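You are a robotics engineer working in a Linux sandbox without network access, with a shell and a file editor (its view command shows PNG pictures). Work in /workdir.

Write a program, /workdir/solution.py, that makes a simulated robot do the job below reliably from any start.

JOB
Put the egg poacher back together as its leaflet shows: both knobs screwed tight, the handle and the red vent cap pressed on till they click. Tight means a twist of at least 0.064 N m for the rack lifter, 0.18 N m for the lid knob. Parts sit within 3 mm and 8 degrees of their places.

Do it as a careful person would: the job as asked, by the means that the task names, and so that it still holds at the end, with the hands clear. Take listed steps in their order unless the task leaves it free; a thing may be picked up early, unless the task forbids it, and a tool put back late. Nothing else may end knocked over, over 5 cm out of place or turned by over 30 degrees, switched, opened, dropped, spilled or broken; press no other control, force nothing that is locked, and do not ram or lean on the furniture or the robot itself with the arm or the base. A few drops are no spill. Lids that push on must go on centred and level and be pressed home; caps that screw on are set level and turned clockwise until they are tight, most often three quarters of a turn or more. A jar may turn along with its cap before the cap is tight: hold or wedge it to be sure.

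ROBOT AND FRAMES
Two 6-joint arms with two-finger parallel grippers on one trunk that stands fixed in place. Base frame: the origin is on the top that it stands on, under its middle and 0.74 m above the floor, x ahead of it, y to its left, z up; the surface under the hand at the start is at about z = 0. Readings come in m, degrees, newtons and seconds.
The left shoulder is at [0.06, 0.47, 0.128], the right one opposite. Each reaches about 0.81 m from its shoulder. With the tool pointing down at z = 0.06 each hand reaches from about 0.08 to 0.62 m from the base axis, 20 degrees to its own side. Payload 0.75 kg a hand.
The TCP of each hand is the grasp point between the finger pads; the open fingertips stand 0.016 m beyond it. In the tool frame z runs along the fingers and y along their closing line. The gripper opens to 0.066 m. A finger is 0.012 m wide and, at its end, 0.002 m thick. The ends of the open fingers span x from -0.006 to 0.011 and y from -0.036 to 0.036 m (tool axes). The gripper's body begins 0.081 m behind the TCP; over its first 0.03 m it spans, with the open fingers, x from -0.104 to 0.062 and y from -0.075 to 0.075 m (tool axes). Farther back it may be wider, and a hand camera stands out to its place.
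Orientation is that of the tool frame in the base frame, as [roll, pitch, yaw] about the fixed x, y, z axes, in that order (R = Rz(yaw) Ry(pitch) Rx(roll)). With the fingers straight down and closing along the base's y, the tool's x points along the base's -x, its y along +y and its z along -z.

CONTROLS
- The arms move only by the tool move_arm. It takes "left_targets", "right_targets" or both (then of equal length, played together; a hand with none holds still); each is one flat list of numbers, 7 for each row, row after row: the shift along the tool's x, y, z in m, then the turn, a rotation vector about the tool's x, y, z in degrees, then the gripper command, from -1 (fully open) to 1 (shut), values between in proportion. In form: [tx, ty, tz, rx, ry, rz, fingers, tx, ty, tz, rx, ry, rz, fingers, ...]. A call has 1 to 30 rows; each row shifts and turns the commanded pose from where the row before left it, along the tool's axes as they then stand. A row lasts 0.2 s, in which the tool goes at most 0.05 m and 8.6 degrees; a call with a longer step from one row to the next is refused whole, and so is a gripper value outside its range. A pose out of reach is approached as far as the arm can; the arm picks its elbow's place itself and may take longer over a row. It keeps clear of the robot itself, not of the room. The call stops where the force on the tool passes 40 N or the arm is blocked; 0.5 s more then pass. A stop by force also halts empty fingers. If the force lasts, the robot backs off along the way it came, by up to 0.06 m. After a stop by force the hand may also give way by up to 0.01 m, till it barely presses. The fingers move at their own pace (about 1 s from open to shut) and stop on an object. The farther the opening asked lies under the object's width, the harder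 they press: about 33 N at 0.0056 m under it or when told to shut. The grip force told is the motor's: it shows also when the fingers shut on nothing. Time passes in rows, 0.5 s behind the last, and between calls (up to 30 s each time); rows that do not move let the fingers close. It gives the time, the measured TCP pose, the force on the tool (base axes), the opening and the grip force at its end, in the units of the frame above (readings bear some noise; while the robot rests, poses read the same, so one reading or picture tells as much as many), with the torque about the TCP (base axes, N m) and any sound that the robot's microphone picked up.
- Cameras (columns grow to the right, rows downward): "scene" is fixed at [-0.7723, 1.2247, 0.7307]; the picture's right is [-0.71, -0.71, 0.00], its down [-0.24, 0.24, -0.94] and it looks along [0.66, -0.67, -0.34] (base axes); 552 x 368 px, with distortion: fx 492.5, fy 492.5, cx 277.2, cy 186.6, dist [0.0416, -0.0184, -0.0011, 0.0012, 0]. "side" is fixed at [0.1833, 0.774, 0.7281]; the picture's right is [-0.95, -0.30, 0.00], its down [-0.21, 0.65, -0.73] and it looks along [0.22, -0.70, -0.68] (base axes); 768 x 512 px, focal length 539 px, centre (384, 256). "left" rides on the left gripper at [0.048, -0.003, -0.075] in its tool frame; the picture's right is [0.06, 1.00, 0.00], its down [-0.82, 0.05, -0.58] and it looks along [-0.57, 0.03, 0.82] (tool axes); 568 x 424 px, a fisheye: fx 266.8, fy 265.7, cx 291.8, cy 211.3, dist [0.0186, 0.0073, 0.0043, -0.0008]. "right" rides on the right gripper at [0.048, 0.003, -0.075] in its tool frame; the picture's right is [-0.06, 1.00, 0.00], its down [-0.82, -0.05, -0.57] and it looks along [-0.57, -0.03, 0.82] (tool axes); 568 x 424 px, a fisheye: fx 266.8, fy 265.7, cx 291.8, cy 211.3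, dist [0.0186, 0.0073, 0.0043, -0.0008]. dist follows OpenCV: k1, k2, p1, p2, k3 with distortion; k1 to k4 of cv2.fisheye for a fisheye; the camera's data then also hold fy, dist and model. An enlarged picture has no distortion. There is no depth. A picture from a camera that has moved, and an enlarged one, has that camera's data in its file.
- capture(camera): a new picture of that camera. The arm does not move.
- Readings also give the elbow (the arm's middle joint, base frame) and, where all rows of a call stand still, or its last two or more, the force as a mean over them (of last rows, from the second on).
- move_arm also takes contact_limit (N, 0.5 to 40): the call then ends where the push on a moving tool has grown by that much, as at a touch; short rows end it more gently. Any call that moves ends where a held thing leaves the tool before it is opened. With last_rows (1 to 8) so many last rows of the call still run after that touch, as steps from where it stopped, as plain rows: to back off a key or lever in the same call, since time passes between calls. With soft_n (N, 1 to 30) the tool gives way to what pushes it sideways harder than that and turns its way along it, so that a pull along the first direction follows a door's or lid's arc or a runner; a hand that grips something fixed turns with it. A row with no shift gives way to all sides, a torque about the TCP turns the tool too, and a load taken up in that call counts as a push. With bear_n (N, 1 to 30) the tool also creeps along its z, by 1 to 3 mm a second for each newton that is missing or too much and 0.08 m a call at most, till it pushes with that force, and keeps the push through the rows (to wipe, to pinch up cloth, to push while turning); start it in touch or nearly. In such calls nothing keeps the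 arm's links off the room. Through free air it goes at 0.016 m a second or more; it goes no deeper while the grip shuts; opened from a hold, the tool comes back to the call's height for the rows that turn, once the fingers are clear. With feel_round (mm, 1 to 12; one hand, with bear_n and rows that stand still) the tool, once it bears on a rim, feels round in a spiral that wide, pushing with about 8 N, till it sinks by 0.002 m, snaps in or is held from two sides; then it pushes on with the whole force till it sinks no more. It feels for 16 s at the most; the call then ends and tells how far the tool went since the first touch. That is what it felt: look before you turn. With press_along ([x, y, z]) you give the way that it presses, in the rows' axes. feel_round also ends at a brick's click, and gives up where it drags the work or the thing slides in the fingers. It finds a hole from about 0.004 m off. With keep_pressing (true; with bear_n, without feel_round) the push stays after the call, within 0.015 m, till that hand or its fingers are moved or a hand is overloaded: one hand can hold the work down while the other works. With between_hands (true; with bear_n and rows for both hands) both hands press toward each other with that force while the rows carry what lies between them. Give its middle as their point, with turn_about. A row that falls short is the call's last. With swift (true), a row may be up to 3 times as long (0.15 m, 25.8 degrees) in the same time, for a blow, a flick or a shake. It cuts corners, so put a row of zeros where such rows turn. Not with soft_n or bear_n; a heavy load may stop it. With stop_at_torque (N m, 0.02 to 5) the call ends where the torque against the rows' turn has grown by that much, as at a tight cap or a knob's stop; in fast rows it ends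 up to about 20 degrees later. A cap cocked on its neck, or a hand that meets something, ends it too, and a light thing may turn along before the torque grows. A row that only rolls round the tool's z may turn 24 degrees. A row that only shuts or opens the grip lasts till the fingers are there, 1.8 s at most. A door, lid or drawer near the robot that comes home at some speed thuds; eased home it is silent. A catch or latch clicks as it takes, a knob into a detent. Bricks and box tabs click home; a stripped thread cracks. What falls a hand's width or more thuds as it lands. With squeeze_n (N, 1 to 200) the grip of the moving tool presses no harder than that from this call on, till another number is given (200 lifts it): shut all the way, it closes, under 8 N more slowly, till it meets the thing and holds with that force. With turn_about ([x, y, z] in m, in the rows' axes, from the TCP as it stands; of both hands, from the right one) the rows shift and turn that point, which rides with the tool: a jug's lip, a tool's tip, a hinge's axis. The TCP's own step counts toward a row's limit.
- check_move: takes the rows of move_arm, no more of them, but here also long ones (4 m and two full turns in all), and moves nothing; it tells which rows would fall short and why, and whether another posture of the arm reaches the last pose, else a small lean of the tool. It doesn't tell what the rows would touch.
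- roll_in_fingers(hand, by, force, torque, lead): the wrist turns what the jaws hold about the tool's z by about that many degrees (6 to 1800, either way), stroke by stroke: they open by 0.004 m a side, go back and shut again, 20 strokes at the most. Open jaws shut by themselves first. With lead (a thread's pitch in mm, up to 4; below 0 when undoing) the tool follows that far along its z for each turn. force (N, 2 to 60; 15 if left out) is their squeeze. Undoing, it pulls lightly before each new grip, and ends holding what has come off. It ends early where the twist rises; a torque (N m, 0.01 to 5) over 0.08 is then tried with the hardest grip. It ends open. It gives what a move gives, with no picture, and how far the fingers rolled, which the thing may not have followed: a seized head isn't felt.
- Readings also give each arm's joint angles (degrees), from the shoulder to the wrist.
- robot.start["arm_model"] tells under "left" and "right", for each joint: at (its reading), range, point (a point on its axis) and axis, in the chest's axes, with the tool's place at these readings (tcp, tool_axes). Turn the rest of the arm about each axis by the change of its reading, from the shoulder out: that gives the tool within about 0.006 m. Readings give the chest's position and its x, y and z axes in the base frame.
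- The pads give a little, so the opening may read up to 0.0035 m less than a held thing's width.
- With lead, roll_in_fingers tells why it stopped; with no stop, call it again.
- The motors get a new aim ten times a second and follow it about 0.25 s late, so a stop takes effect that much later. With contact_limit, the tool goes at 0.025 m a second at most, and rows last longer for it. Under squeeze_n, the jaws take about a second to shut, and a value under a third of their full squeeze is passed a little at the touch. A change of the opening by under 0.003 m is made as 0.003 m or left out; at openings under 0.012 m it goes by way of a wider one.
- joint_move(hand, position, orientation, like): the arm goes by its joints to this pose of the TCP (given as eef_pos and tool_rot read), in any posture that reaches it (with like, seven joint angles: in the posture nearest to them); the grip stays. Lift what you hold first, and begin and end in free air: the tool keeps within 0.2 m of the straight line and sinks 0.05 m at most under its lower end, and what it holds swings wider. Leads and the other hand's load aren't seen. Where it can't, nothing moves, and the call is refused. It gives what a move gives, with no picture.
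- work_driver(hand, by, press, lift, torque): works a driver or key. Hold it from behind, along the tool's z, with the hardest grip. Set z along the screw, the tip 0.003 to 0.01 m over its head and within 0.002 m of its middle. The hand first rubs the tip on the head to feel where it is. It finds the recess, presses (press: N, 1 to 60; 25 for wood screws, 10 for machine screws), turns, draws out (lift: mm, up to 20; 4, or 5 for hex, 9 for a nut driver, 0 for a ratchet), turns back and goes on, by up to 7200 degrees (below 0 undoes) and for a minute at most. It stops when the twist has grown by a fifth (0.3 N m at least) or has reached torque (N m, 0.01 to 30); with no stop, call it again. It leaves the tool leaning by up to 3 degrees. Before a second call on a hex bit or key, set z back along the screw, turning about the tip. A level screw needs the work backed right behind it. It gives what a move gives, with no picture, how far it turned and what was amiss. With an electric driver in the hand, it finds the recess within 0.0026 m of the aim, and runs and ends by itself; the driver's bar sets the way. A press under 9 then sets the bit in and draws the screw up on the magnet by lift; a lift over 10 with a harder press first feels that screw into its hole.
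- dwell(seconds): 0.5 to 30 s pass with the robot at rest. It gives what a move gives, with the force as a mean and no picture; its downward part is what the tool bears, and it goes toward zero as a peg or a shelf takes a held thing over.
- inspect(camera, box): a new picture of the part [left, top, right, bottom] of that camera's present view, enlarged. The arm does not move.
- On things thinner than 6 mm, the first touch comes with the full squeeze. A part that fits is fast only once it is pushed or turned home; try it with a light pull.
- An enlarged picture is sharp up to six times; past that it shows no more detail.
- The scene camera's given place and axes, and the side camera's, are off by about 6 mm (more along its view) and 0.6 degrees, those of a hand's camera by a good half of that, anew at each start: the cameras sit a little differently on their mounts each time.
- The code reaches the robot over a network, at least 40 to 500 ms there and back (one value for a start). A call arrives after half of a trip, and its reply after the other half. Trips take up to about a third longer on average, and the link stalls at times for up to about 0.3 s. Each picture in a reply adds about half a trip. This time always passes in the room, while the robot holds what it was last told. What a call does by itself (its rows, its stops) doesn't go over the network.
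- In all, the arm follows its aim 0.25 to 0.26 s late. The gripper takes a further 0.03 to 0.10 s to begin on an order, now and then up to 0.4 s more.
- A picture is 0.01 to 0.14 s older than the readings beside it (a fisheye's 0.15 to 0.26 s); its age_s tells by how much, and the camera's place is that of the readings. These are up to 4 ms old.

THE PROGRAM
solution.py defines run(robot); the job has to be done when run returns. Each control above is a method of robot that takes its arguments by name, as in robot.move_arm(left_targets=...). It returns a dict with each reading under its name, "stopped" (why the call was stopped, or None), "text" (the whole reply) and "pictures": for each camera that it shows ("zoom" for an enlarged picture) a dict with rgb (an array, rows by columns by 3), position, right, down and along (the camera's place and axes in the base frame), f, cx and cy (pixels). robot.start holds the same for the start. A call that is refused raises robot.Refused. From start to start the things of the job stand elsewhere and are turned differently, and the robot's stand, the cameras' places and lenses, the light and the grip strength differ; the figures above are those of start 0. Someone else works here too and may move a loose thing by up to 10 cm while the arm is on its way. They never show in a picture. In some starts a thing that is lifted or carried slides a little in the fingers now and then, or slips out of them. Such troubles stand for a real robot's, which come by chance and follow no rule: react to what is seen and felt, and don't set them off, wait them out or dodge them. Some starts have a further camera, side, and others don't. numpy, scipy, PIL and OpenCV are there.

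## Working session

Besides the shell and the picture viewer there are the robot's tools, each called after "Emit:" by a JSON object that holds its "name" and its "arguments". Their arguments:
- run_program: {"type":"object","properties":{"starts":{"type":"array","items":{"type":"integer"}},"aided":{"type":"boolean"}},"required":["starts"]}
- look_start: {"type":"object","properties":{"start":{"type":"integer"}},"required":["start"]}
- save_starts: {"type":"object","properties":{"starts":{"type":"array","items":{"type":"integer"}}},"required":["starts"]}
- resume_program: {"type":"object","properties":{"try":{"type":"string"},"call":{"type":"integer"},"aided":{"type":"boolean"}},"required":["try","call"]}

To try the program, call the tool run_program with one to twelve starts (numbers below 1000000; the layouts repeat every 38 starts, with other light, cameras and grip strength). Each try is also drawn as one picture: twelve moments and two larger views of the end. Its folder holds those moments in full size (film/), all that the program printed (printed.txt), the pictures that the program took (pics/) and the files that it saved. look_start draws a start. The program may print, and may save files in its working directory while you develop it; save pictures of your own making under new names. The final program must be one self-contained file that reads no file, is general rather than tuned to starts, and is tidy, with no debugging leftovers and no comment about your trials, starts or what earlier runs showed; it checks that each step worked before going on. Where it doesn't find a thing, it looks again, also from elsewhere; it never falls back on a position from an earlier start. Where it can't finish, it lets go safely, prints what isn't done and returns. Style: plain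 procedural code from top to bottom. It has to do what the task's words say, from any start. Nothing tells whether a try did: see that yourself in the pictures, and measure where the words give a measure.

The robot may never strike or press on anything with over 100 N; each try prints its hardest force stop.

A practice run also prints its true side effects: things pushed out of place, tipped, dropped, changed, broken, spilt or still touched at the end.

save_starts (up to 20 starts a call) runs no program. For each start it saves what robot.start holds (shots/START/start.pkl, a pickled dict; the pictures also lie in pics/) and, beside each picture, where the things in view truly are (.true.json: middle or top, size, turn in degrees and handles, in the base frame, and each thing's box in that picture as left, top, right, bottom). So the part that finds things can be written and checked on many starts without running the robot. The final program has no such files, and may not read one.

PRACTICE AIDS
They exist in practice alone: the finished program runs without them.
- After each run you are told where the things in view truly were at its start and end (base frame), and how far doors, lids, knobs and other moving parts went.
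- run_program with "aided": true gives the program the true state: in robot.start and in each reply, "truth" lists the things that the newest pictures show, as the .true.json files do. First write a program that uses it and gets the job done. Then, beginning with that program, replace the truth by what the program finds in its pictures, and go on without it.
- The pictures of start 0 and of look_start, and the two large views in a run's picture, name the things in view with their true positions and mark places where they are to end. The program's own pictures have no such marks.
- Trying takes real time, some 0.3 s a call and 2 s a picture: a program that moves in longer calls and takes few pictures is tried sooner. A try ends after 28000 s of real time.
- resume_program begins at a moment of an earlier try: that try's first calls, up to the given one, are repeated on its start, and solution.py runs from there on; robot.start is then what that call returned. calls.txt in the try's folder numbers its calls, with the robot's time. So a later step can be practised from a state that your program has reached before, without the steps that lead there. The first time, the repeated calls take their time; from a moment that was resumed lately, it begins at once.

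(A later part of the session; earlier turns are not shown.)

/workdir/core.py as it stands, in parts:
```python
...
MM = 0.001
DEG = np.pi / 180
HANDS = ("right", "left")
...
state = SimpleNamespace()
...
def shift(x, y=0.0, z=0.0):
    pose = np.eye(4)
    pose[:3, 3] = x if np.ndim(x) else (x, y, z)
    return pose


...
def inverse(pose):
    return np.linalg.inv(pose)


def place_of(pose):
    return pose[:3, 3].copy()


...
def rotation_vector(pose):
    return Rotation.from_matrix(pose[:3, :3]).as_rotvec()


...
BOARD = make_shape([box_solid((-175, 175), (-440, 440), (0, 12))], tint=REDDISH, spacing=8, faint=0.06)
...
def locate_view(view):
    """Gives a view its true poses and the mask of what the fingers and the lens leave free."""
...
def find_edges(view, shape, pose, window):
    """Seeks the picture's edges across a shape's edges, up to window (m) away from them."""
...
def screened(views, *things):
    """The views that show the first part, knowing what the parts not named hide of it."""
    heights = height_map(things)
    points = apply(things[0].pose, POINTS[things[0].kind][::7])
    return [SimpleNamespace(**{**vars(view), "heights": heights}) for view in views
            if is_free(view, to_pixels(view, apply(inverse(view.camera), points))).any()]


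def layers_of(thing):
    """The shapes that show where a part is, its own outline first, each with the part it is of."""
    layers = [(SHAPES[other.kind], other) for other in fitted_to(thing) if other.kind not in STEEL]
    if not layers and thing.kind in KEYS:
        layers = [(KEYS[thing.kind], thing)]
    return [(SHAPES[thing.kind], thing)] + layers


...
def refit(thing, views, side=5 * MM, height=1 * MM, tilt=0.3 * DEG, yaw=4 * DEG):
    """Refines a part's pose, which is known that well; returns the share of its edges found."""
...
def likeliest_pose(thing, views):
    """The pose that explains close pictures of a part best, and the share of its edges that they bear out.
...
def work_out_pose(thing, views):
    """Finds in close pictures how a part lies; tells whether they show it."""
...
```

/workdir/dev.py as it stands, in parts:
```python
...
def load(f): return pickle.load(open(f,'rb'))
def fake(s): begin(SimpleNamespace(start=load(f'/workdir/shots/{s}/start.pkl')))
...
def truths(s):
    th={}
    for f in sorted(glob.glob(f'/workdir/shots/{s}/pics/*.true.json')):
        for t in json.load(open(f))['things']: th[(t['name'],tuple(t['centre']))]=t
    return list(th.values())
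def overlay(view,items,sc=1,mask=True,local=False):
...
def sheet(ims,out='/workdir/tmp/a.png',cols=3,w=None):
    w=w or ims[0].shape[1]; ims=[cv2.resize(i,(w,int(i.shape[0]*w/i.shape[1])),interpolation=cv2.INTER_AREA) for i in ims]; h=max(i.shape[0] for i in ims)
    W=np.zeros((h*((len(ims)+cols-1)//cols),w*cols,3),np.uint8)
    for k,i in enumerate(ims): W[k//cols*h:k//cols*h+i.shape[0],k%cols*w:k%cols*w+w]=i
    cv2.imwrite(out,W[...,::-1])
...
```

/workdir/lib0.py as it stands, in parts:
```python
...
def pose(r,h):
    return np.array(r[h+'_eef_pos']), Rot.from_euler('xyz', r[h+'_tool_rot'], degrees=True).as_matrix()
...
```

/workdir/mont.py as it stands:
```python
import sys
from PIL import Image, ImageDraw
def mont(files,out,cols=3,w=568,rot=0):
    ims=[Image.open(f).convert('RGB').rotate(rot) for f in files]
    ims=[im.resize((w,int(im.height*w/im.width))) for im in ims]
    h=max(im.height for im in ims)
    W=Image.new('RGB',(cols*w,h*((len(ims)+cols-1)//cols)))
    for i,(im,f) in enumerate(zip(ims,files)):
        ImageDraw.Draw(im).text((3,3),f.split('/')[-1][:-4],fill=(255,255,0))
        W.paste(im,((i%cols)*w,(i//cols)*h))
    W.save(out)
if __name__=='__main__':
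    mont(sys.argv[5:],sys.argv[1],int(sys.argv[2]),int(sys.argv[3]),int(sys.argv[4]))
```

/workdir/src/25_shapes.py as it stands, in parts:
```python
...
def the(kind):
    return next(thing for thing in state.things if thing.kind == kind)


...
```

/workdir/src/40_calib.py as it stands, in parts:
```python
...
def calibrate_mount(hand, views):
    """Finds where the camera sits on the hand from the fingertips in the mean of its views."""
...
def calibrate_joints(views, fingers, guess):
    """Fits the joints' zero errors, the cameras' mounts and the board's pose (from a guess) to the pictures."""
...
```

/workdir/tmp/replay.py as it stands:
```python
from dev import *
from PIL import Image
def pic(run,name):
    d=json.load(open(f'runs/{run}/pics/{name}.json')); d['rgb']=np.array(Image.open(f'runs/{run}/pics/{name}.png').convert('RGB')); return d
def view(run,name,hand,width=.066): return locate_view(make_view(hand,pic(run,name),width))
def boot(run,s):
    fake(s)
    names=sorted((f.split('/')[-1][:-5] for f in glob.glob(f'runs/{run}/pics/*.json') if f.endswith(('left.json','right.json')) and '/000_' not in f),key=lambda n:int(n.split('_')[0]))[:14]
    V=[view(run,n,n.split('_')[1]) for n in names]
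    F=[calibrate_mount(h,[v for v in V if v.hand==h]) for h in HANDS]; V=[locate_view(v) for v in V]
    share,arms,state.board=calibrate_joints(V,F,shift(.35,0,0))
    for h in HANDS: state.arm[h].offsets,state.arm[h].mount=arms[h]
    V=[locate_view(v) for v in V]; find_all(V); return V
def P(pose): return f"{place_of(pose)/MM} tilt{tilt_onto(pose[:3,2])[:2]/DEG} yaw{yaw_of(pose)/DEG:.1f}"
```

```bash
cd /workdir; cat src/45_find.py; cat dev.py
```

```text
# ---------------------------------------------------------------- finding the parts

STEP = 0.003
GRID = np.stack(np.meshgrid(np.arange(-0.03, 0.6, STEP), np.arange(-0.52, 0.58, STEP), [0.0]), -1)[:, :, 0]
# Where a part is sought: the height of a level cut through it, and its radius there (mm).
CUTS = {"pan": (58, 96.5), "lid": (10, 99), "rack": (8, 93), "cup": (25, 34), "cap": (8, 7.5),
        "handle": (10, 12), "guard": (6, 22), "knob": (20, 18.5), "lifter": (15, 10)}


def greenness(rgb):
    return rgb[..., 1] / np.sqrt(rgb[..., 0] * rgb[..., 2])


def colour_match(view, kind):
    """How much each pixel has the colour of this kind of part, from 0 to 1."""
    rgb = cv2.GaussianBlur(view.rgb.astype(np.float32), (0, 0), 0.8) + 3
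    red, green, blue = np.moveaxis(rgb, -1, 0)
    teal = np.clip(((green + blue) / (2 * red) - 1.2) / 0.2, 0, 1)
    if kind == "cup":
        return teal
    if kind == "cap":
        return np.clip((red / green - 1.7) / 0.4, 0, 1)
    light = rgb.max(2)
    size = round(0.27 * view.focal[0])
    ground = cv2.morphologyEx(light, cv2.MORPH_CLOSE, np.ones((size, size), np.uint8))
    grey = np.clip((1.08 - greenness(rgb) / state.arm[view.hand].cast) / 0.04, 0, 1)
    return np.clip((np.log(ground / light) - 0.5) / 0.35, 0, 1) * (1 - teal) * grey


def edge_ways(image):
    """Each pixel's edge as a complex number: its strength, up to 1, and twice its direction."""
    slope = cv2.Sobel(image, cv2.CV_32F, 1, 0) + 1j * cv2.Sobel(image, cv2.CV_32F, 0, 1)
    square = (slope ** 2).sum(2)
    return square / (abs(square) + 6)


def seen_from_above(views, kind, heights, level):
    """What the views show, on average, on a cut at these heights over the table, and where they do."""
    points = GRID.copy()
    points[..., 2] = level
    total, count = 0, np.zeros(GRID.shape[:2], np.float32)
    for view in views:
        eye = place_of(view.camera)
        pixels = to_pixels(view, apply(inverse(view.camera), points))
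        shown = is_free(view, pixels) & (norm(points - eye) < 2.2 * (eye[2] - level))
        shown[shown] = in_sight(heights, eye, points[shown])
        if kind in STEEL:
            shown = cv2.erode(shown.astype(np.uint8), disc(1)) > 0
            total = total + shown * edge_ways(sample(view.image, pixels))
        else:
            total = total + shown * sample(colour_match(view, kind), pixels)
        count += shown
    return total / np.maximum(count, 1), (count > 0).astype(np.float32)


def mean_under(kernel, values, known):
    total = cv2.filter2D(values.astype(np.float32), -1, kernel.astype(np.float32))
    weight = cv2.filter2D(known, -1, abs(kernel).astype(np.float32))
    return total / np.maximum(weight, 0.6 * abs(kernel).sum())


def candidates(kind, views, without=None, count=3):
    """The likeliest upright poses of such a part, each with a score up to 1."""
    cut, radius = MM * np.array(CUTS[kind])
    heights = height_map([without], margin=4 * MM)
    support = np.full(GRID.shape[:2], BOARD_TOP) if kind in STEEL else height_at(heights, GRID)
    if without and without.base:
        support[:], heights[:] = without.pose[2, 3], 0
    values, known = seen_from_above(views, kind, heights, support + cut)
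    for thing in state.things:
        if thing is not without and thing.kind not in STEEL and kind not in STEEL and not is_covered(thing):
            corners = (apply(thing.pose, POINTS[thing.kind]) - GRID[0, 0])[:, :2] / STEP
            border = cv2.convexHull(np.round(corners).astype(np.int32))
            cv2.fillConvexPoly(known, border, 0)
            cv2.polylines(known, [border], True, 0, 3)
    spot = STEP * (np.arange(-36, 37) + 1j * np.arange(-36, 37)[:, None])
    yaws, scores = np.arange(0, 180, 5) * DEG if kind == "handle" else [0], []
    for yaw in yaws:
        if kind in STEEL:
            ring = np.exp(-((abs(spot) - radius) / (2.5 * MM)) ** 2)
            way = np.exp(2j * np.angle(spot))
            scores.append(0.64 * (mean_under(ring * way.real, values.real, known)
                                  + mean_under(ring * way.imag, values.imag, known)))
        else:
            local = spot * np.exp(-1j * yaw)
            half = 0.063 * (kind == "handle")
            beyond = abs(local - np.clip(local.real, -half, half)) - radius
            scores.append(mean_under(1.0 * (beyond < 0), values * known, known)
                          - mean_under(1.0 * (abs(beyond - 6 * MM) < 3 * MM), values * known, known))
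    score, found = np.max(scores, 0) * (height_at(height_map(state.things, 0.02), GRID) < 0.02), []
    for thing in state.things:
        if thing is not without and thing.kind in STEEL and kind in STEEL and not thing.base:
            score[norm((GRID - place_of(thing.pose)) * LEVEL) < 0.05] = 0
    for _ in range(count):
        at = np.unravel_index(score.argmax(), score.shape)
        yaw = yaws[np.argmax([each[at] for each in scores])]
        found.append((score[at], shift(GRID[at] + [0, 0, support[at]]) @ spin(yaw)))
        score[norm(GRID - GRID[at]) < min(2 * radius, 0.04)] = 0
    return found


def edge_hits(sights, window):
    """For each edge point in these sights, how well the pictures bear it out, from 0 to 1."""
    found = [find_edges(*sight, window) for sight in sights]
    return np.concatenate([[]] + [edges.weight * np.exp(-(edges.miss / edges.reach) ** 2) for edges in found if edges])


def share_of(hits):
    return hits.sum() / max(len(hits), 25)


def fit_pose(views, kind, pose, spread, windows, keys=()):
    """Refines a part's pose in pictures that may each be a little off; returns it with its sights.

    spread is how well its x and y, z, tilt and yaw are known; keys are further shapes with their seats on it.
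    """
    side, height, tilt, yaw = spread
    about = apply(pose, MIDDLE[kind])

    def sights(x):
        moved = displaced(pose, x, about)
        seen = [shift(*off) @ inverse(view.camera) @ moved for view, off in zip(views, x[6:].reshape(-1, 2))]
        return [(view, shape, at @ seat)
                for shape, seat in [(SHAPES[kind], np.eye(4)), *keys] for view, at in zip(views, seen)]

    x, _ = fit(sights, [side, side, height, tilt, tilt, yaw] + [0.5 * MM] * 2 * len(views), windows)
    return displaced(pose, x, about), sights(x)


def find_yaw(thing, views):
    """The share of the edges off a part's axis that are found at its likeliest turn, and its pose at that turn."""
    keys = [(shape, inverse(thing.pose) @ owner.pose) for shape, owner in layers_of(thing)[1:]]
    views = screened(views, thing, *fitted_to(thing))

    def roughly(pose):
        return share_of(edge_hits([(view, shape, inverse(view.camera) @ pose @ seat)
                                   for view in views for shape, seat in keys], 2.5 * MM))

    def refined(pose):
        spread = (0.5 * MM, 0.5 * MM, 0.5 * DEG, 3 * DEG)
        moved, sights = fit_pose(views, thing.kind, pose, spread, windows_from(4 * MM), keys)
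        return share_of(edge_hits(sights[len(views):], 0.8 * MM)), pose @ spin(yaw_of(inverse(pose) @ moved))

    poses = sorted((thing.pose @ spin(yaw * DEG) for yaw in KEY_YAWS[thing.kind]), key=roughly)
    return max(map(refined, poses[-6:]), key=first)


def ranked_candidates(kind, views, without=None):
    """The likeliest poses of such a part in wide pictures, best first, each with a score up to 2."""
    ranked = []
    for score, pose in candidates(kind, views, without):
        shown = screened(views, make_thing(kind, pose), without)
        pose, sights = fit_pose(shown, kind, pose, (4 * MM, 1 * MM, 0.3 * DEG, 6 * DEG), windows_from(7 * MM, 2 * MM))
        ranked.append((score + share_of(edge_hits(sights, 2 * MM)), pose))
    return sorted(ranked, key=first, reverse=True)


def find_all(views):
    """Finds all parts in the survey's pictures, the large and plain ones first."""
    for kinds in (["pan"], ["rack", "lid"], *[["cup"]] * 4, ["cap"], ["handle"], ["guard", "knob", "lifter"]):
        kinds = list(kinds)
        while kinds:
            _, pose, kind = max(((*ranked_candidates(kind, views)[0], kind) for kind in kinds), key=first)
            kinds.remove(kind)
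            state.things.append(make_thing(kind, pose))
            if kind in ("pan", "cup"):
                state.things[-1].pose = find_yaw(state.things[-1], views)[1]


# The tilts (degrees) at which a part may lie, besides upright and upside down.
TILTS = {"cup": (22, 42, 62, 100, 140, 165), "lifter": (45, 80, 110), "knob": (30, 65, 100), "cap": (60, 90, 120),
         "guard": (20, 45), "handle": (), "rack": (12,), "lid": (12,), "pan": ()}


def has_its_colour(views, kind, pose):
    """Whether the pictures show a part's colour where it would be at this pose."""
    if kind in STEEL:
        return True
    inside = [colour_match(view, kind)[(paint(view, SHAPES[kind].solids, inverse(view.camera) @ pose) > 0) & view.free]
              for view in views]
    return share_of(np.concatenate([[]] + inside)) > 0.22


def middle_by_colour(thing, views):
    """The point near a part's place where all pictures show most of its colour, other parts left out."""
    points = middle_of(thing) + MM * np.mgrid[-36:37:3, -36:37:3, -36:37:3].reshape(3, 25, -1).T
    others = [apply(other.pose, solid) for other in state.things
              if other is not thing and other.kind not in STEEL for solid in BULK[other.kind]]
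    score = np.zeros(points.shape[:2])
    for view in views:
        seen = apply(inverse(view.camera), points)
        match = colour_match(view, thing.kind) * view.free * (paint(view, others, inverse(view.camera)) == 0)
        blur = 0.45 * RADIUS[thing.kind] * view.focal[0] / norm(seen).mean()
        match = cv2.GaussianBlur(match, (0, 0), blur, borderType=cv2.BORDER_CONSTANT)
        score += np.log(sample(match, to_pixels(view, seen)) + 0.02)
    return points.reshape(-1, 3)[score.argmax()]


def ways_to_lie(thing, views):
    """The poses from which a part is sought that does not stand plainly where it was."""
    kind, poses = thing.kind, []
    if kind in ("rack", "lid", "handle", "guard"):
        asides = [np.zeros(3)] + [0.012 * heading(yaw) for yaw in ANY_YAW[::4]] + slides_of(thing)[::2]
        poses += [fallen(thing, shift(aside) @ thing.pose) for aside in asides]
    if kind in ("rack", "lid"):
        poses.append(shift(place_of(resting(thing, FITS[kind].seat))) @ spin(yaw_of(thing.pose)))
    turns = [np.zeros(3)] + [tilt * DEG * heading(way) for tilt in TILTS[kind] for way in ANY_YAW[::3]]
    middle = middle_of(thing) if kind in (*STEEL, "handle") else middle_by_colour(thing, views)
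    centred = spin(yaw_of(thing.pose)) @ shift(-MIDDLE[kind])
    return poses + [shift(middle) @ turn(rotation) @ centred for rotation in turns]


def is_taken(thing, pose):
    """Whether another part is known to be at this place."""
    middle = apply(pose, MIDDLE[thing.kind])
    return any(norm(middle_of(other) - middle) < 0.6 * min(RADIUS[other.kind], RADIUS[thing.kind])
               for other in state.things if other is not thing and other.kind not in STEEL and thing.kind not in STEEL)


def likeliest_pose(thing, views):
    """The pose that explains close pictures of a part best, and the share of its edges that they bear out.

    The pan and what is fitted to it can only have slid; a loose part may lie in any way.
    """
    kind, middle = thing.kind, MIDDLE[thing.kind]
    shown = screened(views, thing)

    def trial(pose, tilt=(3 if kind in STEEL else 10) * DEG):
        pose, sights = fit_pose(shown, kind, pose, (5 * MM, 4 * MM, tilt, 5 * DEG), windows_from(9 * MM))
        hits = edge_hits(sights, 0.8 * MM) * (not is_taken(thing, pose))
        edges = sum(len(outline(shape, seen)[0]) for _, shape, seen in sights)
        return (hits - 0.5).sum(), hits.sum() / max(len(hits), 0.3 * edges, 1), pose

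    def both_ways_up(pose):
        flips = (0, np.pi) if kind in ("lifter", "knob", "cap", "cup") else (0,)
        about = shift(0, 0, 0.0263) if kind == "cup" else shift(middle)
        return [trial(pose @ about @ turn(0, flip, 0) @ inverse(about)) for flip in flips]

    if not among(thing, loose()):
        trials = [trial(levelled(thing.pose), 0.1 * DEG)]
        if trials[0][1] < 0.8:
            trials += [trial(shift(slide * heading(way)) @ levelled(thing.pose), 0.1 * DEG)
                       for slide in (0.01, 0.02) for way in ANY_YAW[::4]]
        _, share, pose = max(trials, key=first)
        return pose, share
    trials = both_ways_up(thing.pose)
    if max(trials, key=first)[1] < 0.8:
        trials += map(trial, ways_to_lie(thing, views))
        for count in (3, 2):
            for _, _, pose in sorted(trials, key=first)[-count:]:
                trials += both_ways_up(pose)
    _, share, pose = max(trials, key=first)
    if tilt_of(pose) < 35 * DEG:
        _, upright_share, upright = trial(shift(apply(pose, middle)) @ spin(yaw_of(pose)) @ shift(-middle), 0.1 * DEG)
        if upright_share > 0.85 * share:
            return upright, upright_share
    return pose, share


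def work_out_pose(thing, views):
    """Finds in close pictures how a part lies; tells whether they show it."""
    kind = thing.kind
    if kind == "rack" and thing.base:
        pose, share = likeliest_pose(thing.base, views)
        if share > 0.62:
            set_pose(thing.base, pose)
    pose, share = likeliest_pose(thing, views)
    if share < (0.55 if among(thing, loose()) else 0.62) or not has_its_colour(screened(views, thing), kind, pose):
        return False
    if kind in ROUND and tilt_of(pose) > 2 * DEG:
        pose = shift(place_of(pose)) @ spin(bearing(pose[:3, 2])) @ turn(0, tilt_of(pose), 0)
    set_pose(thing, unsunk(kind, pose) if among(thing, loose()) else pose)
    if kind in KEYS:
        share, pose = find_yaw(thing, views)
        if share > 0.5 or kind != "pan":
            set_pose(thing, pose)
    return True

import pickle, glob, json, sys, time
sys.path.insert(0,'/workdir')
from core import *
import core
np.set_printoptions(suppress=True,linewidth=200,precision=2)
def load(f): return pickle.load(open(f,'rb'))
def fake(s): begin(SimpleNamespace(start=load(f'/workdir/shots/{s}/start.pkl')))
def oldview(f,h):
    p=load(f); return locate_view(make_view(h,p,p['r'][h+'_width']))
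def truths(s):
    th={}
    for f in sorted(glob.glob(f'/workdir/shots/{s}/pics/*.true.json')):
        for t in json.load(open(f))['things']: th[(t['name'],tuple(t['centre']))]=t
    return list(th.values())
def overlay(view,items,sc=1,mask=True,local=False):
    im=cv2.resize(view.rgb,None,fx=sc,fy=sc,interpolation=cv2.INTER_CUBIC)
    if mask:
        for c in cv2.findContours(cv2.resize(view.free.astype(np.uint8),None,fx=sc,fy=sc),cv2.RETR_LIST,cv2.CHAIN_APPROX_NONE)[0]: cv2.polylines(im,[c],True,(0,120,255),1)
    for shape,pose in items:
        T=pose if local else inverse(view.camera)@pose
        uv=to_pixels(view,apply(T,outline(shape,T)[0]))
        for u,v in uv[is_free(view,uv)]: cv2.circle(im,(int(((u+.5)*sc-.5)*16),int(((v+.5)*sc-.5)*16)),12,(255,0,255),-1,cv2.LINE_AA,4)
    return im
def sheet(ims,out='/workdir/tmp/a.png',cols=3,w=None):
    w=w or ims[0].shape[1]; ims=[cv2.resize(i,(w,int(i.shape[0]*w/i.shape[1])),interpolation=cv2.INTER_AREA) for i in ims]; h=max(i.shape[0] for i in ims)
    W=np.zeros((h*((len(ims)+cols-1)//cols),w*cols,3),np.uint8)
    for k,i in enumerate(ims): W[k//cols*h:k//cols*h+i.shape[0],k%cols*w:k%cols*w+w]=i
    cv2.imwrite(out,W[...,::-1])
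def unslim(d):
    v=SimpleNamespace(**{**d,'heights':None}); v.image=cv2.GaussianBlur(np.sqrt(v.rgb.astype(np.float32) + 8), (0, 0), 0.7); return v
def load_survey(d,verbose=False):
    S=load(d+'/survey.pkl'); begin(SimpleNamespace(start=S['start']))
    V=[unslim(v) for v in S['views']]; T=[unslim(v) for v in S['tips']]
    sh=[calibrate_mount(h,[v for v in V[::2]+T if v.hand==h]) for h in HANDS]
    V=[locate_view(v) for v in V]
    share,arms,board=calibrate_joints(V,state.board)
    for h in HANDS: state.arm[h].offsets,state.arm[h].mount=arms[h]
    state.board=board
    if verbose:
        print(d,np.array(sh),round(share,2),place_of(board)/MM,round(yaw_of(board)/DEG,2))
        for h in HANDS: a=state.arm[h]; print('  ',h,a.offsets/DEG,(place_of(a.mount)-place_of(a.read_mount))/MM,rotation_vector(a.mount@inverse(a.read_mount))/DEG)
    return [locate_view(v) for v in V],[locate_view(v) for v in T],S['start'].get('truth')
def load_close(d):
    S=load(d+'/close.pkl'); begin(SimpleNamespace(start=S['start']))
    for h in HANDS: state.arm[h].offsets,state.arm[h].mount=S['arm'][h]
    state.board=S['board']
    return [locate_view(unslim(v)) for v in S['views']],{k:[locate_view(unslim(v)) for v in vs] for k,vs in S['close'].items()},S['start']['truth']
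def truth_pose(tr,name,k=0):
    t=sorted([t for t in tr if t['name']==name],key=lambda t:t['centre'][1])[k]
    return shift(t['centre'][0],t['centre'][1],t['foot_top_z'][0])@spin(t['yaw']*DEG)
def truth_list(tr):
    b=[t for t in tr if t['name']=='poacher board'][0]
    off=state.board@inverse(shift(b['centre'][0],b['centre'][1],0)@spin((b['yaw']+90)*DEG)); out=[]
    for t in tr:
        k=t['name'].split()[-1]
        if k in SHAPES: out.append((k,off@shift(t['centre'][0],t['centre'][1],t['foot_top_z'][0])@spin(t['yaw']*DEG+(np.pi/2 if k=='cup' else 0))@shift(-.016 if k=='pan' else 0),t['tilt']))
    return out
def surveys():
    for s in (0,2,9,14): yield s,load_survey(f'runs/011_start{s}')[0]
    for s in (20,27): yield s,load_close(f'runs/012_start{s}')[0]
def unslim(d):
    d=dict(d)
    if d['rgb'].ndim<3: d['rgb']=cv2.imdecode(d['rgb'],1)
    v=SimpleNamespace(**{**d,'heights':None}); v.image=cv2.GaussianBlur(np.sqrt(v.rgb.astype(np.float32) + 8), (0, 0), 0.7); return v
def load_kept(f):
    """a pkl written by devlog.keep -> (thing, views, record)"""
    D=load(glob.glob('/workdir/runs/'+f)[0]); vars(state).update(D['state'])
    state.arm={h:SimpleNamespace(offsets=a[0],mount=a[1],read_mount=a[2],grip=-1,cast=a[3] if len(a)>3 else 1.05) for h,a in D['arm'].items()}
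    return (state.things[D['index']] if D['index'] is not None else None),[locate_view(unslim(v)) for v in D['views']],D
def recalibrate(run):
    _,V,D=load_kept(run+'/000_survey.pkl'); state.board=shift(.35,0,0)
    for a in state.arm.values(): a.offsets=np.zeros(6); a.mount=a.read_mount
    F=[calibrate_mount(h,[v for v in V if v.hand==h]) for h in HANDS]; V=[locate_view(v) for v in V]
    m0={h:state.arm[h].mount for h in HANDS}
    share,arms,state.board=calibrate_joints(V,F,shift(.35,0,0))
    for h in HANDS: state.arm[h].offsets,state.arm[h].mount=arms[h]
    return [locate_view(v) for v in V],F,share,m0
state.shunned=[]
```

Emit:
{"name": "save_starts", "arguments": {"starts": [171]}}

```text
shots/171: start.pkl, pics/000_scene.true.json, pics/000_right.true.json, pics/000_left.true.json, pics/000_side.true.json
```

```bash
cd /workdir; cat > tmp/r171.py <<'EOF'
sys_=__import__('sys'); sys_.path.insert(0,'/workdir/tmp')
from replay import *
V=boot('070_start171',171)
for t in state.things: print(t.kind,P(t.pose))
print('board',P(state.board),{h:(state.arm[h].offsets/DEG).round(1) for h in HANDS})
pickle.dump(dict(things=state.things,board=state.board,arm={h:(a.offsets,a.mount) for h,a in state.arm.items()}),open('tmp/s171.pkl','wb'))
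for n in '062 066 071 075 080 088 091 095 100 103 108 117'.split():
    d=json.load(open(f'runs/070_start171/pics/{n}_zoom.json')); print(n,np.round(d['position'],3),d.get('camera'))
EOF
./py tmp/r171.py; python3 mont.py tmp/a.png 4 400 0 runs/070_start171/pics/{062,066,071,075,080,088,091,095,100,103,108,117}_zoom.png; sed -n 55,120p runs/070_start171/calls.txt | cut -c1-160
```

```text
pan [414.77   2.89  11.95] tilt[ 0.02 -0.6 ] yaw-90.1
lid [418.43 239.4   11.74] tilt[ 0.21 -0.2 ] yaw-0.1
rack [ 284.4  -262.16   11.05] tilt[-0.2 -0.3] yaw0.1
cup [243.17 202.     9.74] tilt[-0.5 -0.2] yaw-32.8
cup [243.82  99.78  10.11] tilt[ 0.29 -0.29] yaw25.2
cup [244.48  -2.42   9.36] tilt[ 0.83 -0.2 ] yaw-10.7
cup [182.16 306.71  10.74] tilt[-0.3  -0.21] yaw-62.1
cap [315.28 437.97  11.49] tilt[0.01 0.1 ] yaw1.0
handle [ 490.77 -274.89   10.39] tilt[0.13 0.02] yaw89.5
guard [110.17  93.53  -0.44] tilt[-0.11 -0.17] yaw-0.5
lifter [ 248.13 -124.9    10.65] tilt[0.01 0.06] yaw-0.5
knob [ 430.83 -241.3    11.29] tilt[ 0.06 -0.01] yaw1.3
board [359.88   4.03   0.  ] tilt[0. 0.] yaw0.2 {'right': array([-0.1, -1.1, -2.2, -1.8,  1. ,  1. ]), 'left': array([ 0.5, -0.4, -0. , -1.6, -0.7, -3. ])}
062 [ 0.26 -0.14  0.23] None
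066 [ 0.46 -0.2   0.23] None
071 [ 0.28 -0.46  0.2 ] None
075 [ 0.11 -0.17  0.2 ] None
080 [ 0.23 -0.31  0.12] None
088 [ 0.26 -0.14  0.24] None
091 [ 0.46 -0.2   0.23] None
095 [0.2  0.   0.23] None
100 [ 0.28 -0.45  0.2 ] None
103 [ 0.09 -0.21  0.2 ] None
108 [ 0.23 -0.31  0.13] None
117 [ 0.26 -0.14  0.24] None
55 127.5 s move_arm
56 128.8 s dwell
57 129.1 s inspect
58 132.6 s move_arm
59 135.8 s move_arm
60 137.1 s dwell
61 137.3 s inspect
62 139.4 s move_arm
63 141.0 s move_arm
64 142.8 s move_arm
65 144.6 s move_arm
66 145.6 s move_arm
67 146.8 s dwell
68 147.1 s inspect
69 149.8 s move_arm
70 151.1 s dwell
71 151.4 s inspect
72 155.4 s move_arm
73 156.7 s dwell
74 157.0 s inspect
75 160.1 s move_arm
76 163.8 s move_arm
77 165.1 s dwell
78 165.3 s inspect
79 169.3 s move_arm
80 170.5 s dwell
81 170.8 s inspect
82 174.2 s move_arm
83 177.1 s move_arm
84 178.3 s dwell
85 178.6 s inspect
86 180.0 s move_arm
87 181.4 s move_arm
88 182.9 s move_arm
89 184.8 s move_arm
90 186.7 s move_arm
91 187.7 s move_arm
92 189.0 s dwell
93 189.3 s inspect
94 192.0 s move_arm
95 193.3 s dwell
96 193.6 s inspect
97 197.5 s move_arm
98 198.8 s dwell
99 199.1 s inspect
100 202.2 s move_arm
101 206.0 s move_arm
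102 207.3 s dwell
103 207.5 s inspect
104 211.4 s move_arm
105 212.7 s dwell
106 213.0 s inspect
107 216.4 s move_arm
108 219.2 s move_arm
109 220.5 s dwell
110 220.8 s inspect
111 222.1 s move_arm
112 223.5 s move_arm
113 225.1 s move_arm
114 226.9 s move_arm
115 228.7 s move_arm
116 229.7 s move_arm
117 231.0 s dwell
118 231.3 s inspect
119 234.0 s move_arm
120 235.4 s dwell
```

View /workdir/tmp/a.png

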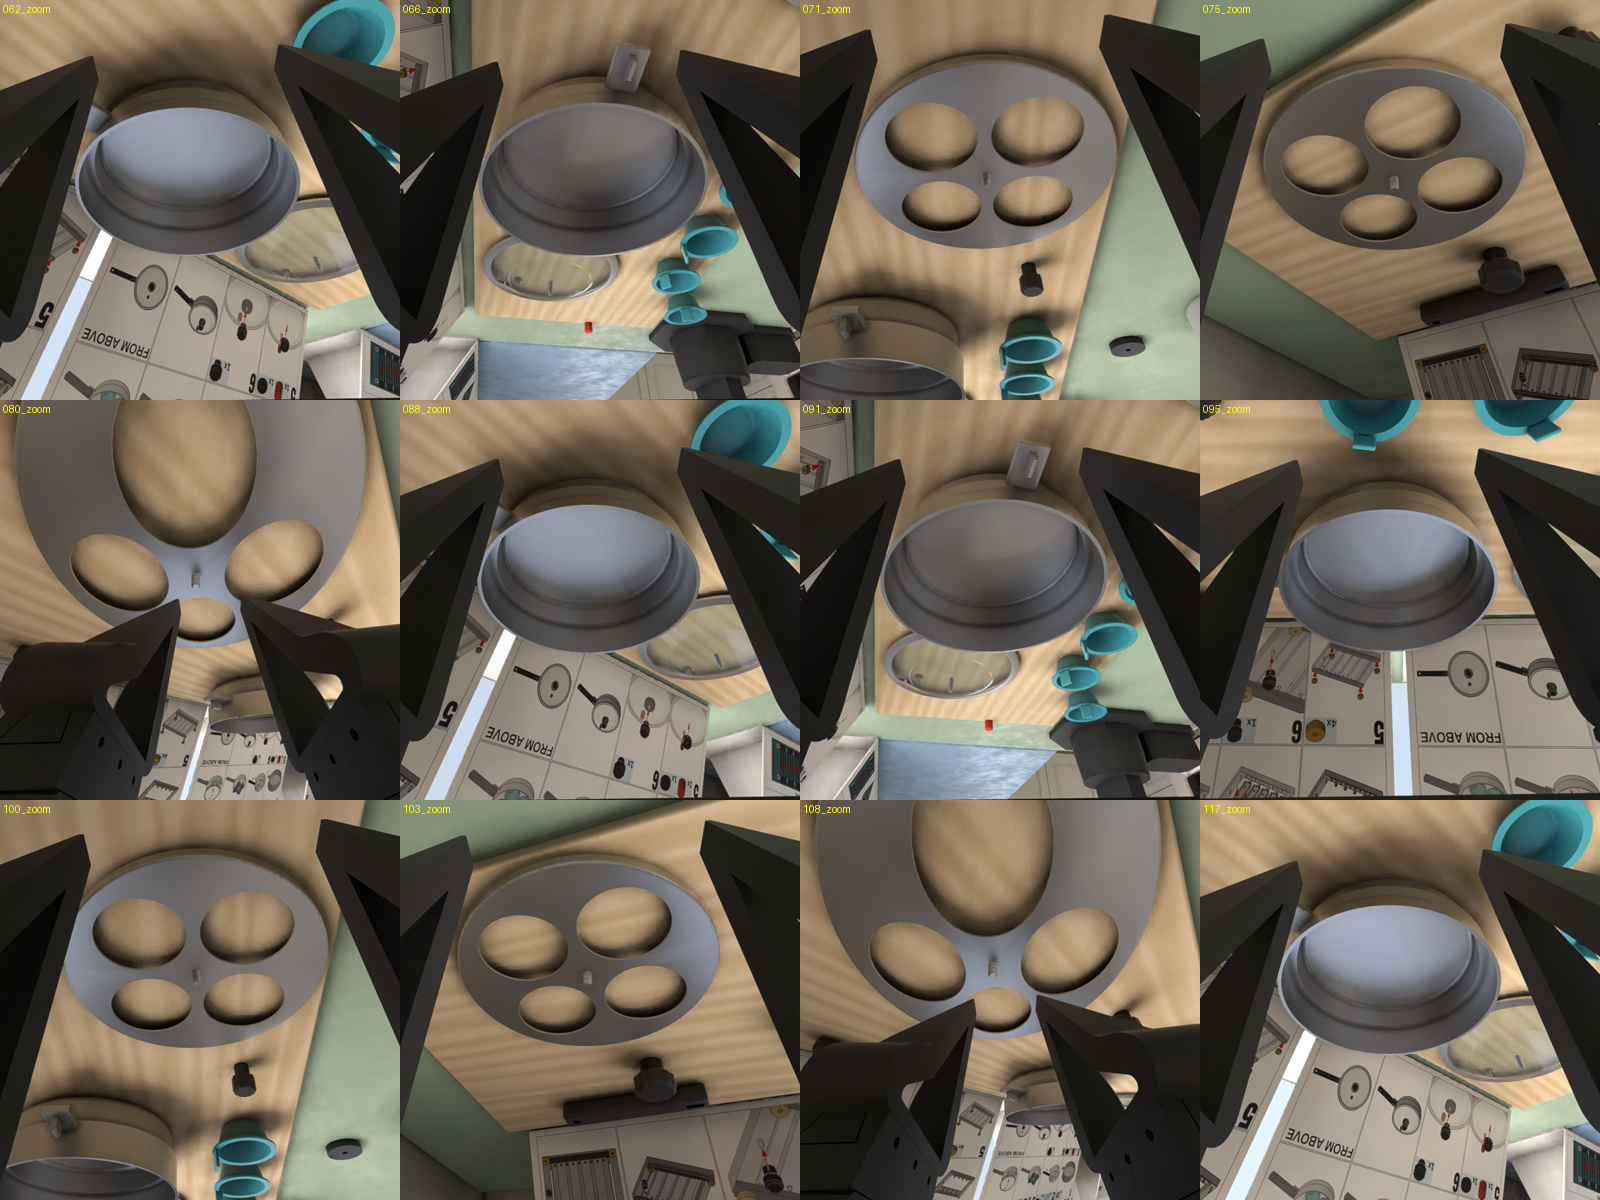

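```bash
cd /workdir; cat src/25_shapes.py | sed -n 1,140p; cat > tmp/r171b.py <<'EOF'
sys_=__import__('sys'); sys_.path.insert(0,'/workdir/tmp')
from replay import *
fake(171); S=load('tmp/s171.pkl'); state.things=S['things']; state.board=S['board']
for h,(o,m) in S['arm'].items(): state.arm[h].offsets,state.arm[h].mount=o,m
r=the('rack'); R='070_start171'; ims=[]
for ex,hv in ((('071','075'),'080'),(('100','103'),'108'),(('128','132'),'136')):
    vs=[view(R,n+'_zoom','right') for n in ex]
    print('likeliest',likeliest_pose(r,vs)[1]); print(work_out_pose(r,vs),P(r.pose))
    v=view(R,hv+'_zoom','right',.032); p0=r.pose.copy()
    sh=refit(r,[v],side=4*MM,yaw=2*DEG); print('hover',sh,P(r.pose))
    ims.append(overlay(v,[(s,r.pose) for s,_ in layers_of(r)]))
    for s,_ in layers_of(r):
        e=find_edges(screened([v],r)[0],s,inverse(v.camera)@r.pose,.7*MM); print(len(e.miss),(e.weight>.3).mean(),((abs(e.miss)<e.reach/2)&(e.weight>.3)).mean(),e.reach)
sheet(ims[:2],cols=2)
EOF
./py tmp/r171b.py
```

```text
# ---------------------------------------------------------------- what things look like (in mm)

DARK = -np.ones(3) / np.sqrt(3)
REDDISH = np.array([1.0, -1.0, 0.0])
TEAL = np.array([-1.0, 0.5, 0.5])
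ANY_YAW = np.arange(24) * 15 * DEG


def round_solid(*rings, sides=36, at=(0, 0)):
    """The convex solid round circles given as (radius, height)."""
    angle = np.arange(sides) * 2 * np.pi / sides
    return MM * np.vstack([np.c_[at[0] + r * np.cos(angle), at[1] + r * np.sin(angle),
                                 np.full(sides, z)] for r, z in rings])


def box_solid(xs, ys, zs):
    return MM * np.array([(x, y, z) for x in xs for y in ys for z in zs], float)


def rounded_box(x, y, z, radius):
    corners = []
    for up in np.linspace(0, np.pi / 2, 4):
        for side in np.linspace(0, np.pi / 2, 4):
            a, b, c = radius * (1 - np.r_[np.cos(up) * heading(side)[:2], np.sin(up)])
            corners.append(box_solid((a - x, x - a), (b - y, y - b), (c, z - c)))
    return np.vstack(corners)


def circle(radius, height, count, at=(0, 0), facing=1):
    """An edge as points and tangents, and whether it shows from above (1), below (-1) or as an outline (0)."""
    angle = np.arange(count) * 2 * np.pi / count
    return (round_solid((radius, height), sides=count, at=at),
            np.c_[-np.sin(angle), np.cos(angle), np.zeros(count)], facing)


def polyline(corners, spacing, facing=1):
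    points, tangents = [], []
    for a, b in zip(np.array(corners[:-1], float), np.array(corners[1:], float)):
        count = max(1, round(norm(b - a) / spacing))
        points += [a + (b - a) * (k + 0.5) / count for k in range(count)]
        tangents += [(b - a) / norm(b - a)] * count
    return MM * np.array(points), np.array(tangents), facing


def make_shape(solids=(), lines=(), tint=None, spacing=1.0, faint=0.12, rough=0.0):
    """Convex solids that give the outline, further edges, and the colour inside the outline."""
    return SimpleNamespace(solids=solids, lines=lines, tint=tint, spacing=spacing * MM, faint=faint, rough=rough * MM)


def finger_solids(width):
    tip = [(9.0, -0.1, 16), (9.0, 1.6, 16), (-1.2, -0.1, 16), (-1.2, 1.6, 16),
           (19.7, 27, -40), (19.7, 0, -40), (-23, 0, -40), (-23, 27, -40)]
    root = box_solid((-45, 21), (6, 70), (-62, -27))
    return [(solid + [0, width / 2, 0]) * [1, side, 1]
            for solid in (MM * np.array(tip), root) for side in (1, -1)]


def fingertip_shape(width):
    corners = np.array([(13.9, 13.3, -10), (8.95, 1.53, 16), (8.95, -0.13, 16), (-1.15, -0.13, 16),
                        (-10.25, 2.44, -10)]) + [0, width / MM / 2, 0]
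    return make_shape(lines=[polyline(corners[::-side] * [1, side, 1], 0.5, 0) for side in (1, -1)], tint=DARK)


BOARD_TOP = 0.012
BOARD = make_shape([box_solid((-175, 175), (-440, 440), (0, 12))], tint=REDDISH, spacing=8, faint=0.06)
HOLES = [(35.35 * a, 35.35 * b) for a, b in ((1, 1), (-1, 1), (-1, -1), (1, -1))]
SLOT = [(x, y, 17.6) for x, y in ((-69, -3), (-52, -3), (-52, 3), (-69, 3), (-69, -3))]

# A part's frame has its origin at its foot, on its axis.
SHAPES = {
    "pan": make_shape(lines=[circle(98, 58, 200), circle(95, 58, 200)]),
    "rack": make_shape([round_solid((3, 8), (3, 18), (2.1, 19))], [circle(92.8, 8, 200)], spacing=0.5),
    "lid": make_shape([round_solid((3, 23), (3, 39), (2.1, 40))],
                      [circle(99.1, 9, 200), circle(88.1, 11, 200)], spacing=0.5),
    "cup": make_shape([round_solid((21, 0), (29, 25.7), sides=48), round_solid((34.6, 25.7), (34.6, 27), sides=60)],
                      [circle(28.3, 27, 100)], TEAL, 1.5),
    "handle": make_shape([rounded_box(74.4, 11.8, 17.6, 3.8)], tint=DARK, spacing=1.5),
    "lifter": make_shape([round_solid((6.9, 0), (6.9, 12)), round_solid((10.4, 12), (10.4, 22), (9, 24.3))],
                         tint=DARK, spacing=0.7, rough=0.9),
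    "knob": make_shape([round_solid((10.5, 0), (10.5, 11)),
                        round_solid((10.5, 11), (18.6, 16.6), (18.6, 25.8), (15.7, 29.3))], tint=DARK, rough=1.5),
    "guard": make_shape([round_solid((22, 0), (22, 8), sides=60)], [circle(3.6, 8, 24)], DARK),
    "cap": make_shape([round_solid((7.45, 0.7), (7.45, 13.9))], [circle(3.2, 0.7, 30, facing=-1)], REDDISH, 0.4),
}

# What shows how a part is turned about its axis.
KEYS = {
    "pan": make_shape([box_solid((110, 126), (-2.5, 2.5), (36, 48))],
                      [polyline([(101, -12, 35.6), (131, -12, 35.6), (131, 12, 35.6), (101, 12, 35.6)], 0.7)]),
    "rack": make_shape(lines=[circle(30.6, 8, 80, at) for at in HOLES]),
    "lid": make_shape([round_solid((3, 24.6), (3, 31), (2, 32.5), at=(0, 46))], [circle(6, 24.6, 50, (0, 46))],
                      spacing=0.5),
    "cup": make_shape([box_solid((30.6, 33.5), (-7, 7), (27, 43))]),
    "handle": make_shape(lines=[polyline(SLOT, 0.7), circle(3.8, 17.6, 34, (61.6, 0))]),
}
KEY_YAWS = {"pan": np.arange(0, 360, 2.5), "rack": np.arange(-40, 41, 5), "lid": np.arange(0, 360, 4),
            "cup": np.arange(0, 360, 8), "handle": np.array([0, 180])}

# The room that a part takes, as convex solids.
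BULK = {kind: [*shape.solids, *KEYS.get(kind, make_shape()).solids] for kind, shape in SHAPES.items()}
BULK["pan"] += [round_solid((96, 0), (96, 2)), box_solid((98, 131), (-12, 12), (30, 36))]
BULK["pan"] += [apply(spin(yaw), box_solid((95, 98), (-13, 13), (0, 58))) for yaw in ANY_YAW]
BULK["rack"] += [round_solid((93, 0), (93, 8))]
BULK["lid"] += [round_solid((r, 0), (r, z)) for r, z in ((99, 11), (80, 16), (65, 20), (50, 22))]
POINTS = {kind: np.vstack(solids) for kind, solids in BULK.items()}
MIDDLE = {kind: np.array([0, 0, points[:, 2].max() / 2]) for kind, points in POINTS.items()}
RADIUS = {kind: norm(points - MIDDLE[kind]).max() for kind, points in POINTS.items()}
STEEL = ("pan", "lid", "rack")
ROUND = ("lifter", "knob", "guard", "cap")


# ---------------------------------------------------------------- the things on the table

CELL = 0.002
CORNER = np.array([-0.15, -0.65])


def make_thing(kind, pose):
    """A part; its base is the part that it has been fitted to."""
    return SimpleNamespace(kind=kind, pose=pose, base=None)


def among(thing, things):
    return any(thing is other for other in things)


def the(kind):
    return next(thing for thing in state.things if thing.kind == kind)


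def loose(kind=None):
    return [thing for thing in state.things
            if thing.base is None and thing.kind != "pan" and kind in (None, thing.kind)]


def fitted_to(base):
    return [thing for thing in state.things if thing.base is base]


def is_covered(thing):
likeliest 0.6321739150140635
True [ 287.45 -258.58   12.18] tilt[0.09 0.06] yaw-0.1
hover 0.2026726057906459 [ 287.45 -258.58   12.18] tilt[0.09 0.06] yaw-0.1
173 0.1676300578034682 0.057803468208092484 1.5
271 0.36900369003690037 0.13284132841328414 1.5
likeliest 0.6036365698541236
True [ 286.92 -258.46   12.2 ] tilt[0.12 0.01] yaw0.0
hover 0.19389978213507625 [ 286.92 -258.46   12.2 ] tilt[0.12 0.01] yaw0.0
182 0.13736263736263737 0.07692307692307693 1.5
274 0.36496350364963503 0.17883211678832117 1.5
likeliest 0.6639730023353061
True [ 286.96 -258.28   12.22] tilt[ 0.12 -0.06] yaw0.0
hover 0.2701525054466231 [ 286.96 -258.28   12.22] tilt[ 0.12 -0.06] yaw0.0
184 0.19021739130434784 0.07608695652173914 1.5
274 0.39416058394160586 0.20072992700729927 1.5
```

View /workdir/tmp/a.png

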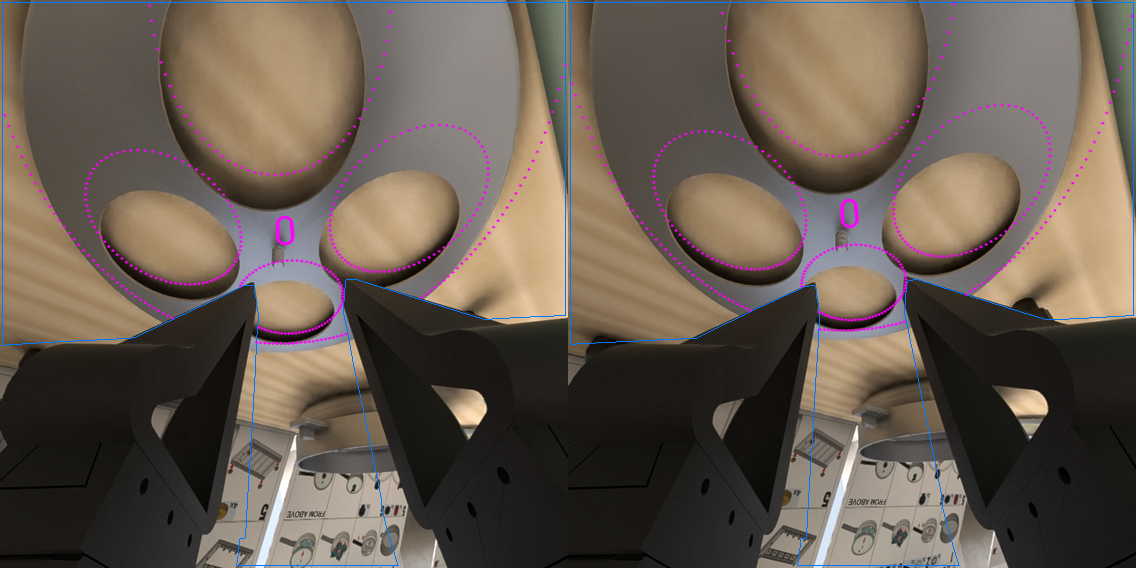

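```bash
cd /workdir; cat src/40_calib.py; cat > tmp/r171c.py <<'EOF'
sys_=__import__('sys'); sys_.path.insert(0,'/workdir/tmp')
from replay import *
run='070_start171'; fake(171)
names=sorted((f.split('/')[-1][:-5] for f in glob.glob(f'runs/{run}/pics/*.json') if f.endswith(('left.json','right.json')) and '/000_' not in f),key=lambda n:int(n.split('_')[0]))[:14]
V=[view(run,n,n.split('_')[1]) for n in names]
F=[calibrate_mount(h,[v for v in V if v.hand==h]) for h in HANDS]; V=[locate_view(v) for v in V]
share,arms,state.board=calibrate_joints(V,F,shift(.35,0,0))
print(share)
for h in HANDS: state.arm[h].offsets,state.arm[h].mount=arms[h]; a=state.arm[h]; print(h,a.offsets/DEG,(place_of(a.mount)-place_of(a.read_mount))/MM,rotation_vector(a.mount@inverse(a.read_mount))/DEG)
V=[locate_view(v) for v in V]
for v in V:
    e=find_edges(v,BOARD,inverse(v.camera)@state.board,2*MM); print(v.hand,len(e.miss),((e.weight>.3)&(abs(e.miss)<e.reach/2)).mean().round(2), e.reach)
sheet([overlay(v,[(BOARD,state.board)]) for v in V[:9]],cols=3)
for t in truths(171): print(t['name'],t['centre'],t.get('yaw'))
EOF
./py tmp/r171c.py
```

```text
# ---------------------------------------------------------------- calibration

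SURVEY = [(0.30, 0.07, 0.22, 0), (0.30, 0.07, 0.22, 90), (0.27, 0.16, 0.26, 180), (0.17, 0.12, 0.24, 45),
          (0.25, 0.20, 0.25, -90), (0.39, 0.25, 0.24, 0), (0.37, 0.40, 0.23, 90)]
SIDE = {"left": 1, "right": -1}


def begin(robot):
    state.robot, state.reply, state.arm = robot, robot.start, {}
    for hand in HANDS:
        lens = make_view(hand, robot.start["pictures"][hand], opening(hand))
        mount = inverse(read_pose(robot.start, hand)) @ lens.read_camera
        fingers = cv2.erode(paint(lens, finger_solids(lens.width)[::2], inverse(mount)), disc(8))
        colours = cv2.blur(lens.rgb, (5, 5))[(fingers > 0) & (lens.rgb.max(2) > 15)] + 3.0
        state.arm[hand] = SimpleNamespace(offsets=np.zeros(6), grip=-1.0, lens=lens, read_mount=mount,
                                          mount=mount, cast=np.median(greenness(colours)))
    state.board, state.things, state.reserved, state.shunned = None, [], [], []
    state.working, state.heard = None, ""
    state.load = state.grasp = state.in_hand = state.taken_from = None


def survey_pose(hand, x, y, z, yaw):
    return tool_at((x, SIDE[hand] * y, z), -SIDE[hand] * yaw * DEG)


def park(hand):
    move(hand, survey_pose(hand, *SURVEY[-1]), tries=1)


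def survey(hand):
    """Wide pictures of this arm's half of the table; the arm ends parked."""
    views = []
    for stop in SURVEY:
        move(hand, survey_pose(hand, *stop), tries=1)
        views.append(look(hand))
    return views


def calibrate_mount(hand, views):
    """Finds where the camera sits on the hand from the fingertips in the mean of its views."""
    arm, shape = state.arm[hand], fingertip_shape(views[0].width)
    blend = SimpleNamespace(**{**vars(views[0]), "image": np.mean([view.image for view in views], 0),
                               "free": np.ones_like(views[0].free)})

    def trial(start):
        x, share = fit(lambda x: [(blend, shape, inverse(shift(start + x) @ arm.read_mount))],
                       [4 * MM] * 3, windows_from(7 * MM))
        return share, shift(start + x) @ arm.read_mount

    arm.mount = max(map(trial, box_solid(*[(0, -5, 5)] * 3)), key=first)[1]
    return blend, shape


def calibrate_joints(views, fingers, guess):
    """Fits the joints' zero errors, the cameras' mounts and the board's pose (from a guess) to the pictures."""
    read_tools = [view.read_camera @ inverse(state.arm[view.hand].read_mount) for view in views]

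    def unpack(x):
        arms = {hand: (part[:6], displaced(state.arm[hand].mount, part[6:], np.array([0, 0, TIP])))
                for hand, part in zip(HANDS, (x[:12], x[12:24]))}
        return arms, guess @ shift(x[24], x[25]) @ spin(x[26])

    def sights(x):
        arms, board = unpack(x)
        cameras = [with_offsets(view.hand, read, arms[view.hand][0]) @ arms[view.hand][1]
                   for view, read in zip(views, read_tools)]
        return ([(view, BOARD, inverse(camera) @ board) for view, camera in zip(views, cameras)]
                + [(view, shape, inverse(arms[view.hand][1])) for view, shape in fingers])

    arm_spread = [*DEG * np.array([1, 0.7, 0.7, 3, 3, 3]), *[0.3 * MM] * 3, *[0.4 * DEG] * 3]
    x, share = fit(sights, [*arm_spread, *arm_spread, 0.02, 0.04, 2 * DEG], windows_from(0.07, 1.5 * MM))
    return (share, *unpack(x))


def calibrate():
    """Surveys the table with both hands, calibrates on the pictures and returns them."""
    park("left")
    views, fingers = [], []
    for hand in HANDS:
        wide = survey(hand)
        fingers.append(calibrate_mount(hand, wide))
        views += [locate_view(view) for view in wide]
    for aside in (0, 0.06, -0.06):
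        share, arms, state.board = calibrate_joints(views, fingers, shift(0.35, aside, 0))
        if share > 0.6:
            break
    else:
        raise Trouble("the board's edges were not found")
    for hand in HANDS:
        state.arm[hand].offsets, state.arm[hand].mount = arms[hand]
    return [locate_view(view) for view in views]


0.6961826052735144
right [-0.06 -1.08 -2.2  -1.8   0.98  0.98] [-3.93 -5.29 14.87] [-0.2   0.41  0.17]
left [ 0.51 -0.36 -0.04 -1.58 -0.66 -3.03] [-0.33  1.73  4.31] [ 0.14 -0.09 -0.08]
right 73 0.14 1.5
right 164 0.52 1.5
right 140 0.19 1.5
right 174 0.3 1.5
right 108 0.82 1.5
right 102 0.18 1.5
right 271 0.73 1.5
left 84 0.43 1.5
left 149 0.91 1.5
left 130 0.79 1.5
left 152 0.72 1.5
left 100 0.9 1.5
left 98 0.79 1.5
left 257 0.91 1.5
poacher pan [0.409, -0.012, 0.041] -90.0
poacher rack [0.279, -0.261, 0.022] -90.0
poaching cup [0.179, 0.308, 0.034] -155.0
poaching cup [0.239, 0.202, 0.034] -125.0
poaching cup [0.239, 0.1, 0.034] -65.0
poaching cup [0.239, -0.002, 0.034] -100.0
poacher lid [0.414, 0.239, 0.032] -90.0
finger guard [0.103, 0.093, 0.004] -160.0
rack lifter [0.242, -0.123, 0.024] -78.0
lid knob [0.426, -0.241, 0.027] 96.0
vent cap [0.312, 0.439, 0.02] 46.0
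poacher handle [0.484, -0.271, 0.021] -90.0
poacher board [0.354, 0.004, 0.006] -90.0
grease filter leaflet [0.644, -0.205, 0.133] -90.0
egg poacher leaflet [0.644, 0.235, 0.133] -90.0
```

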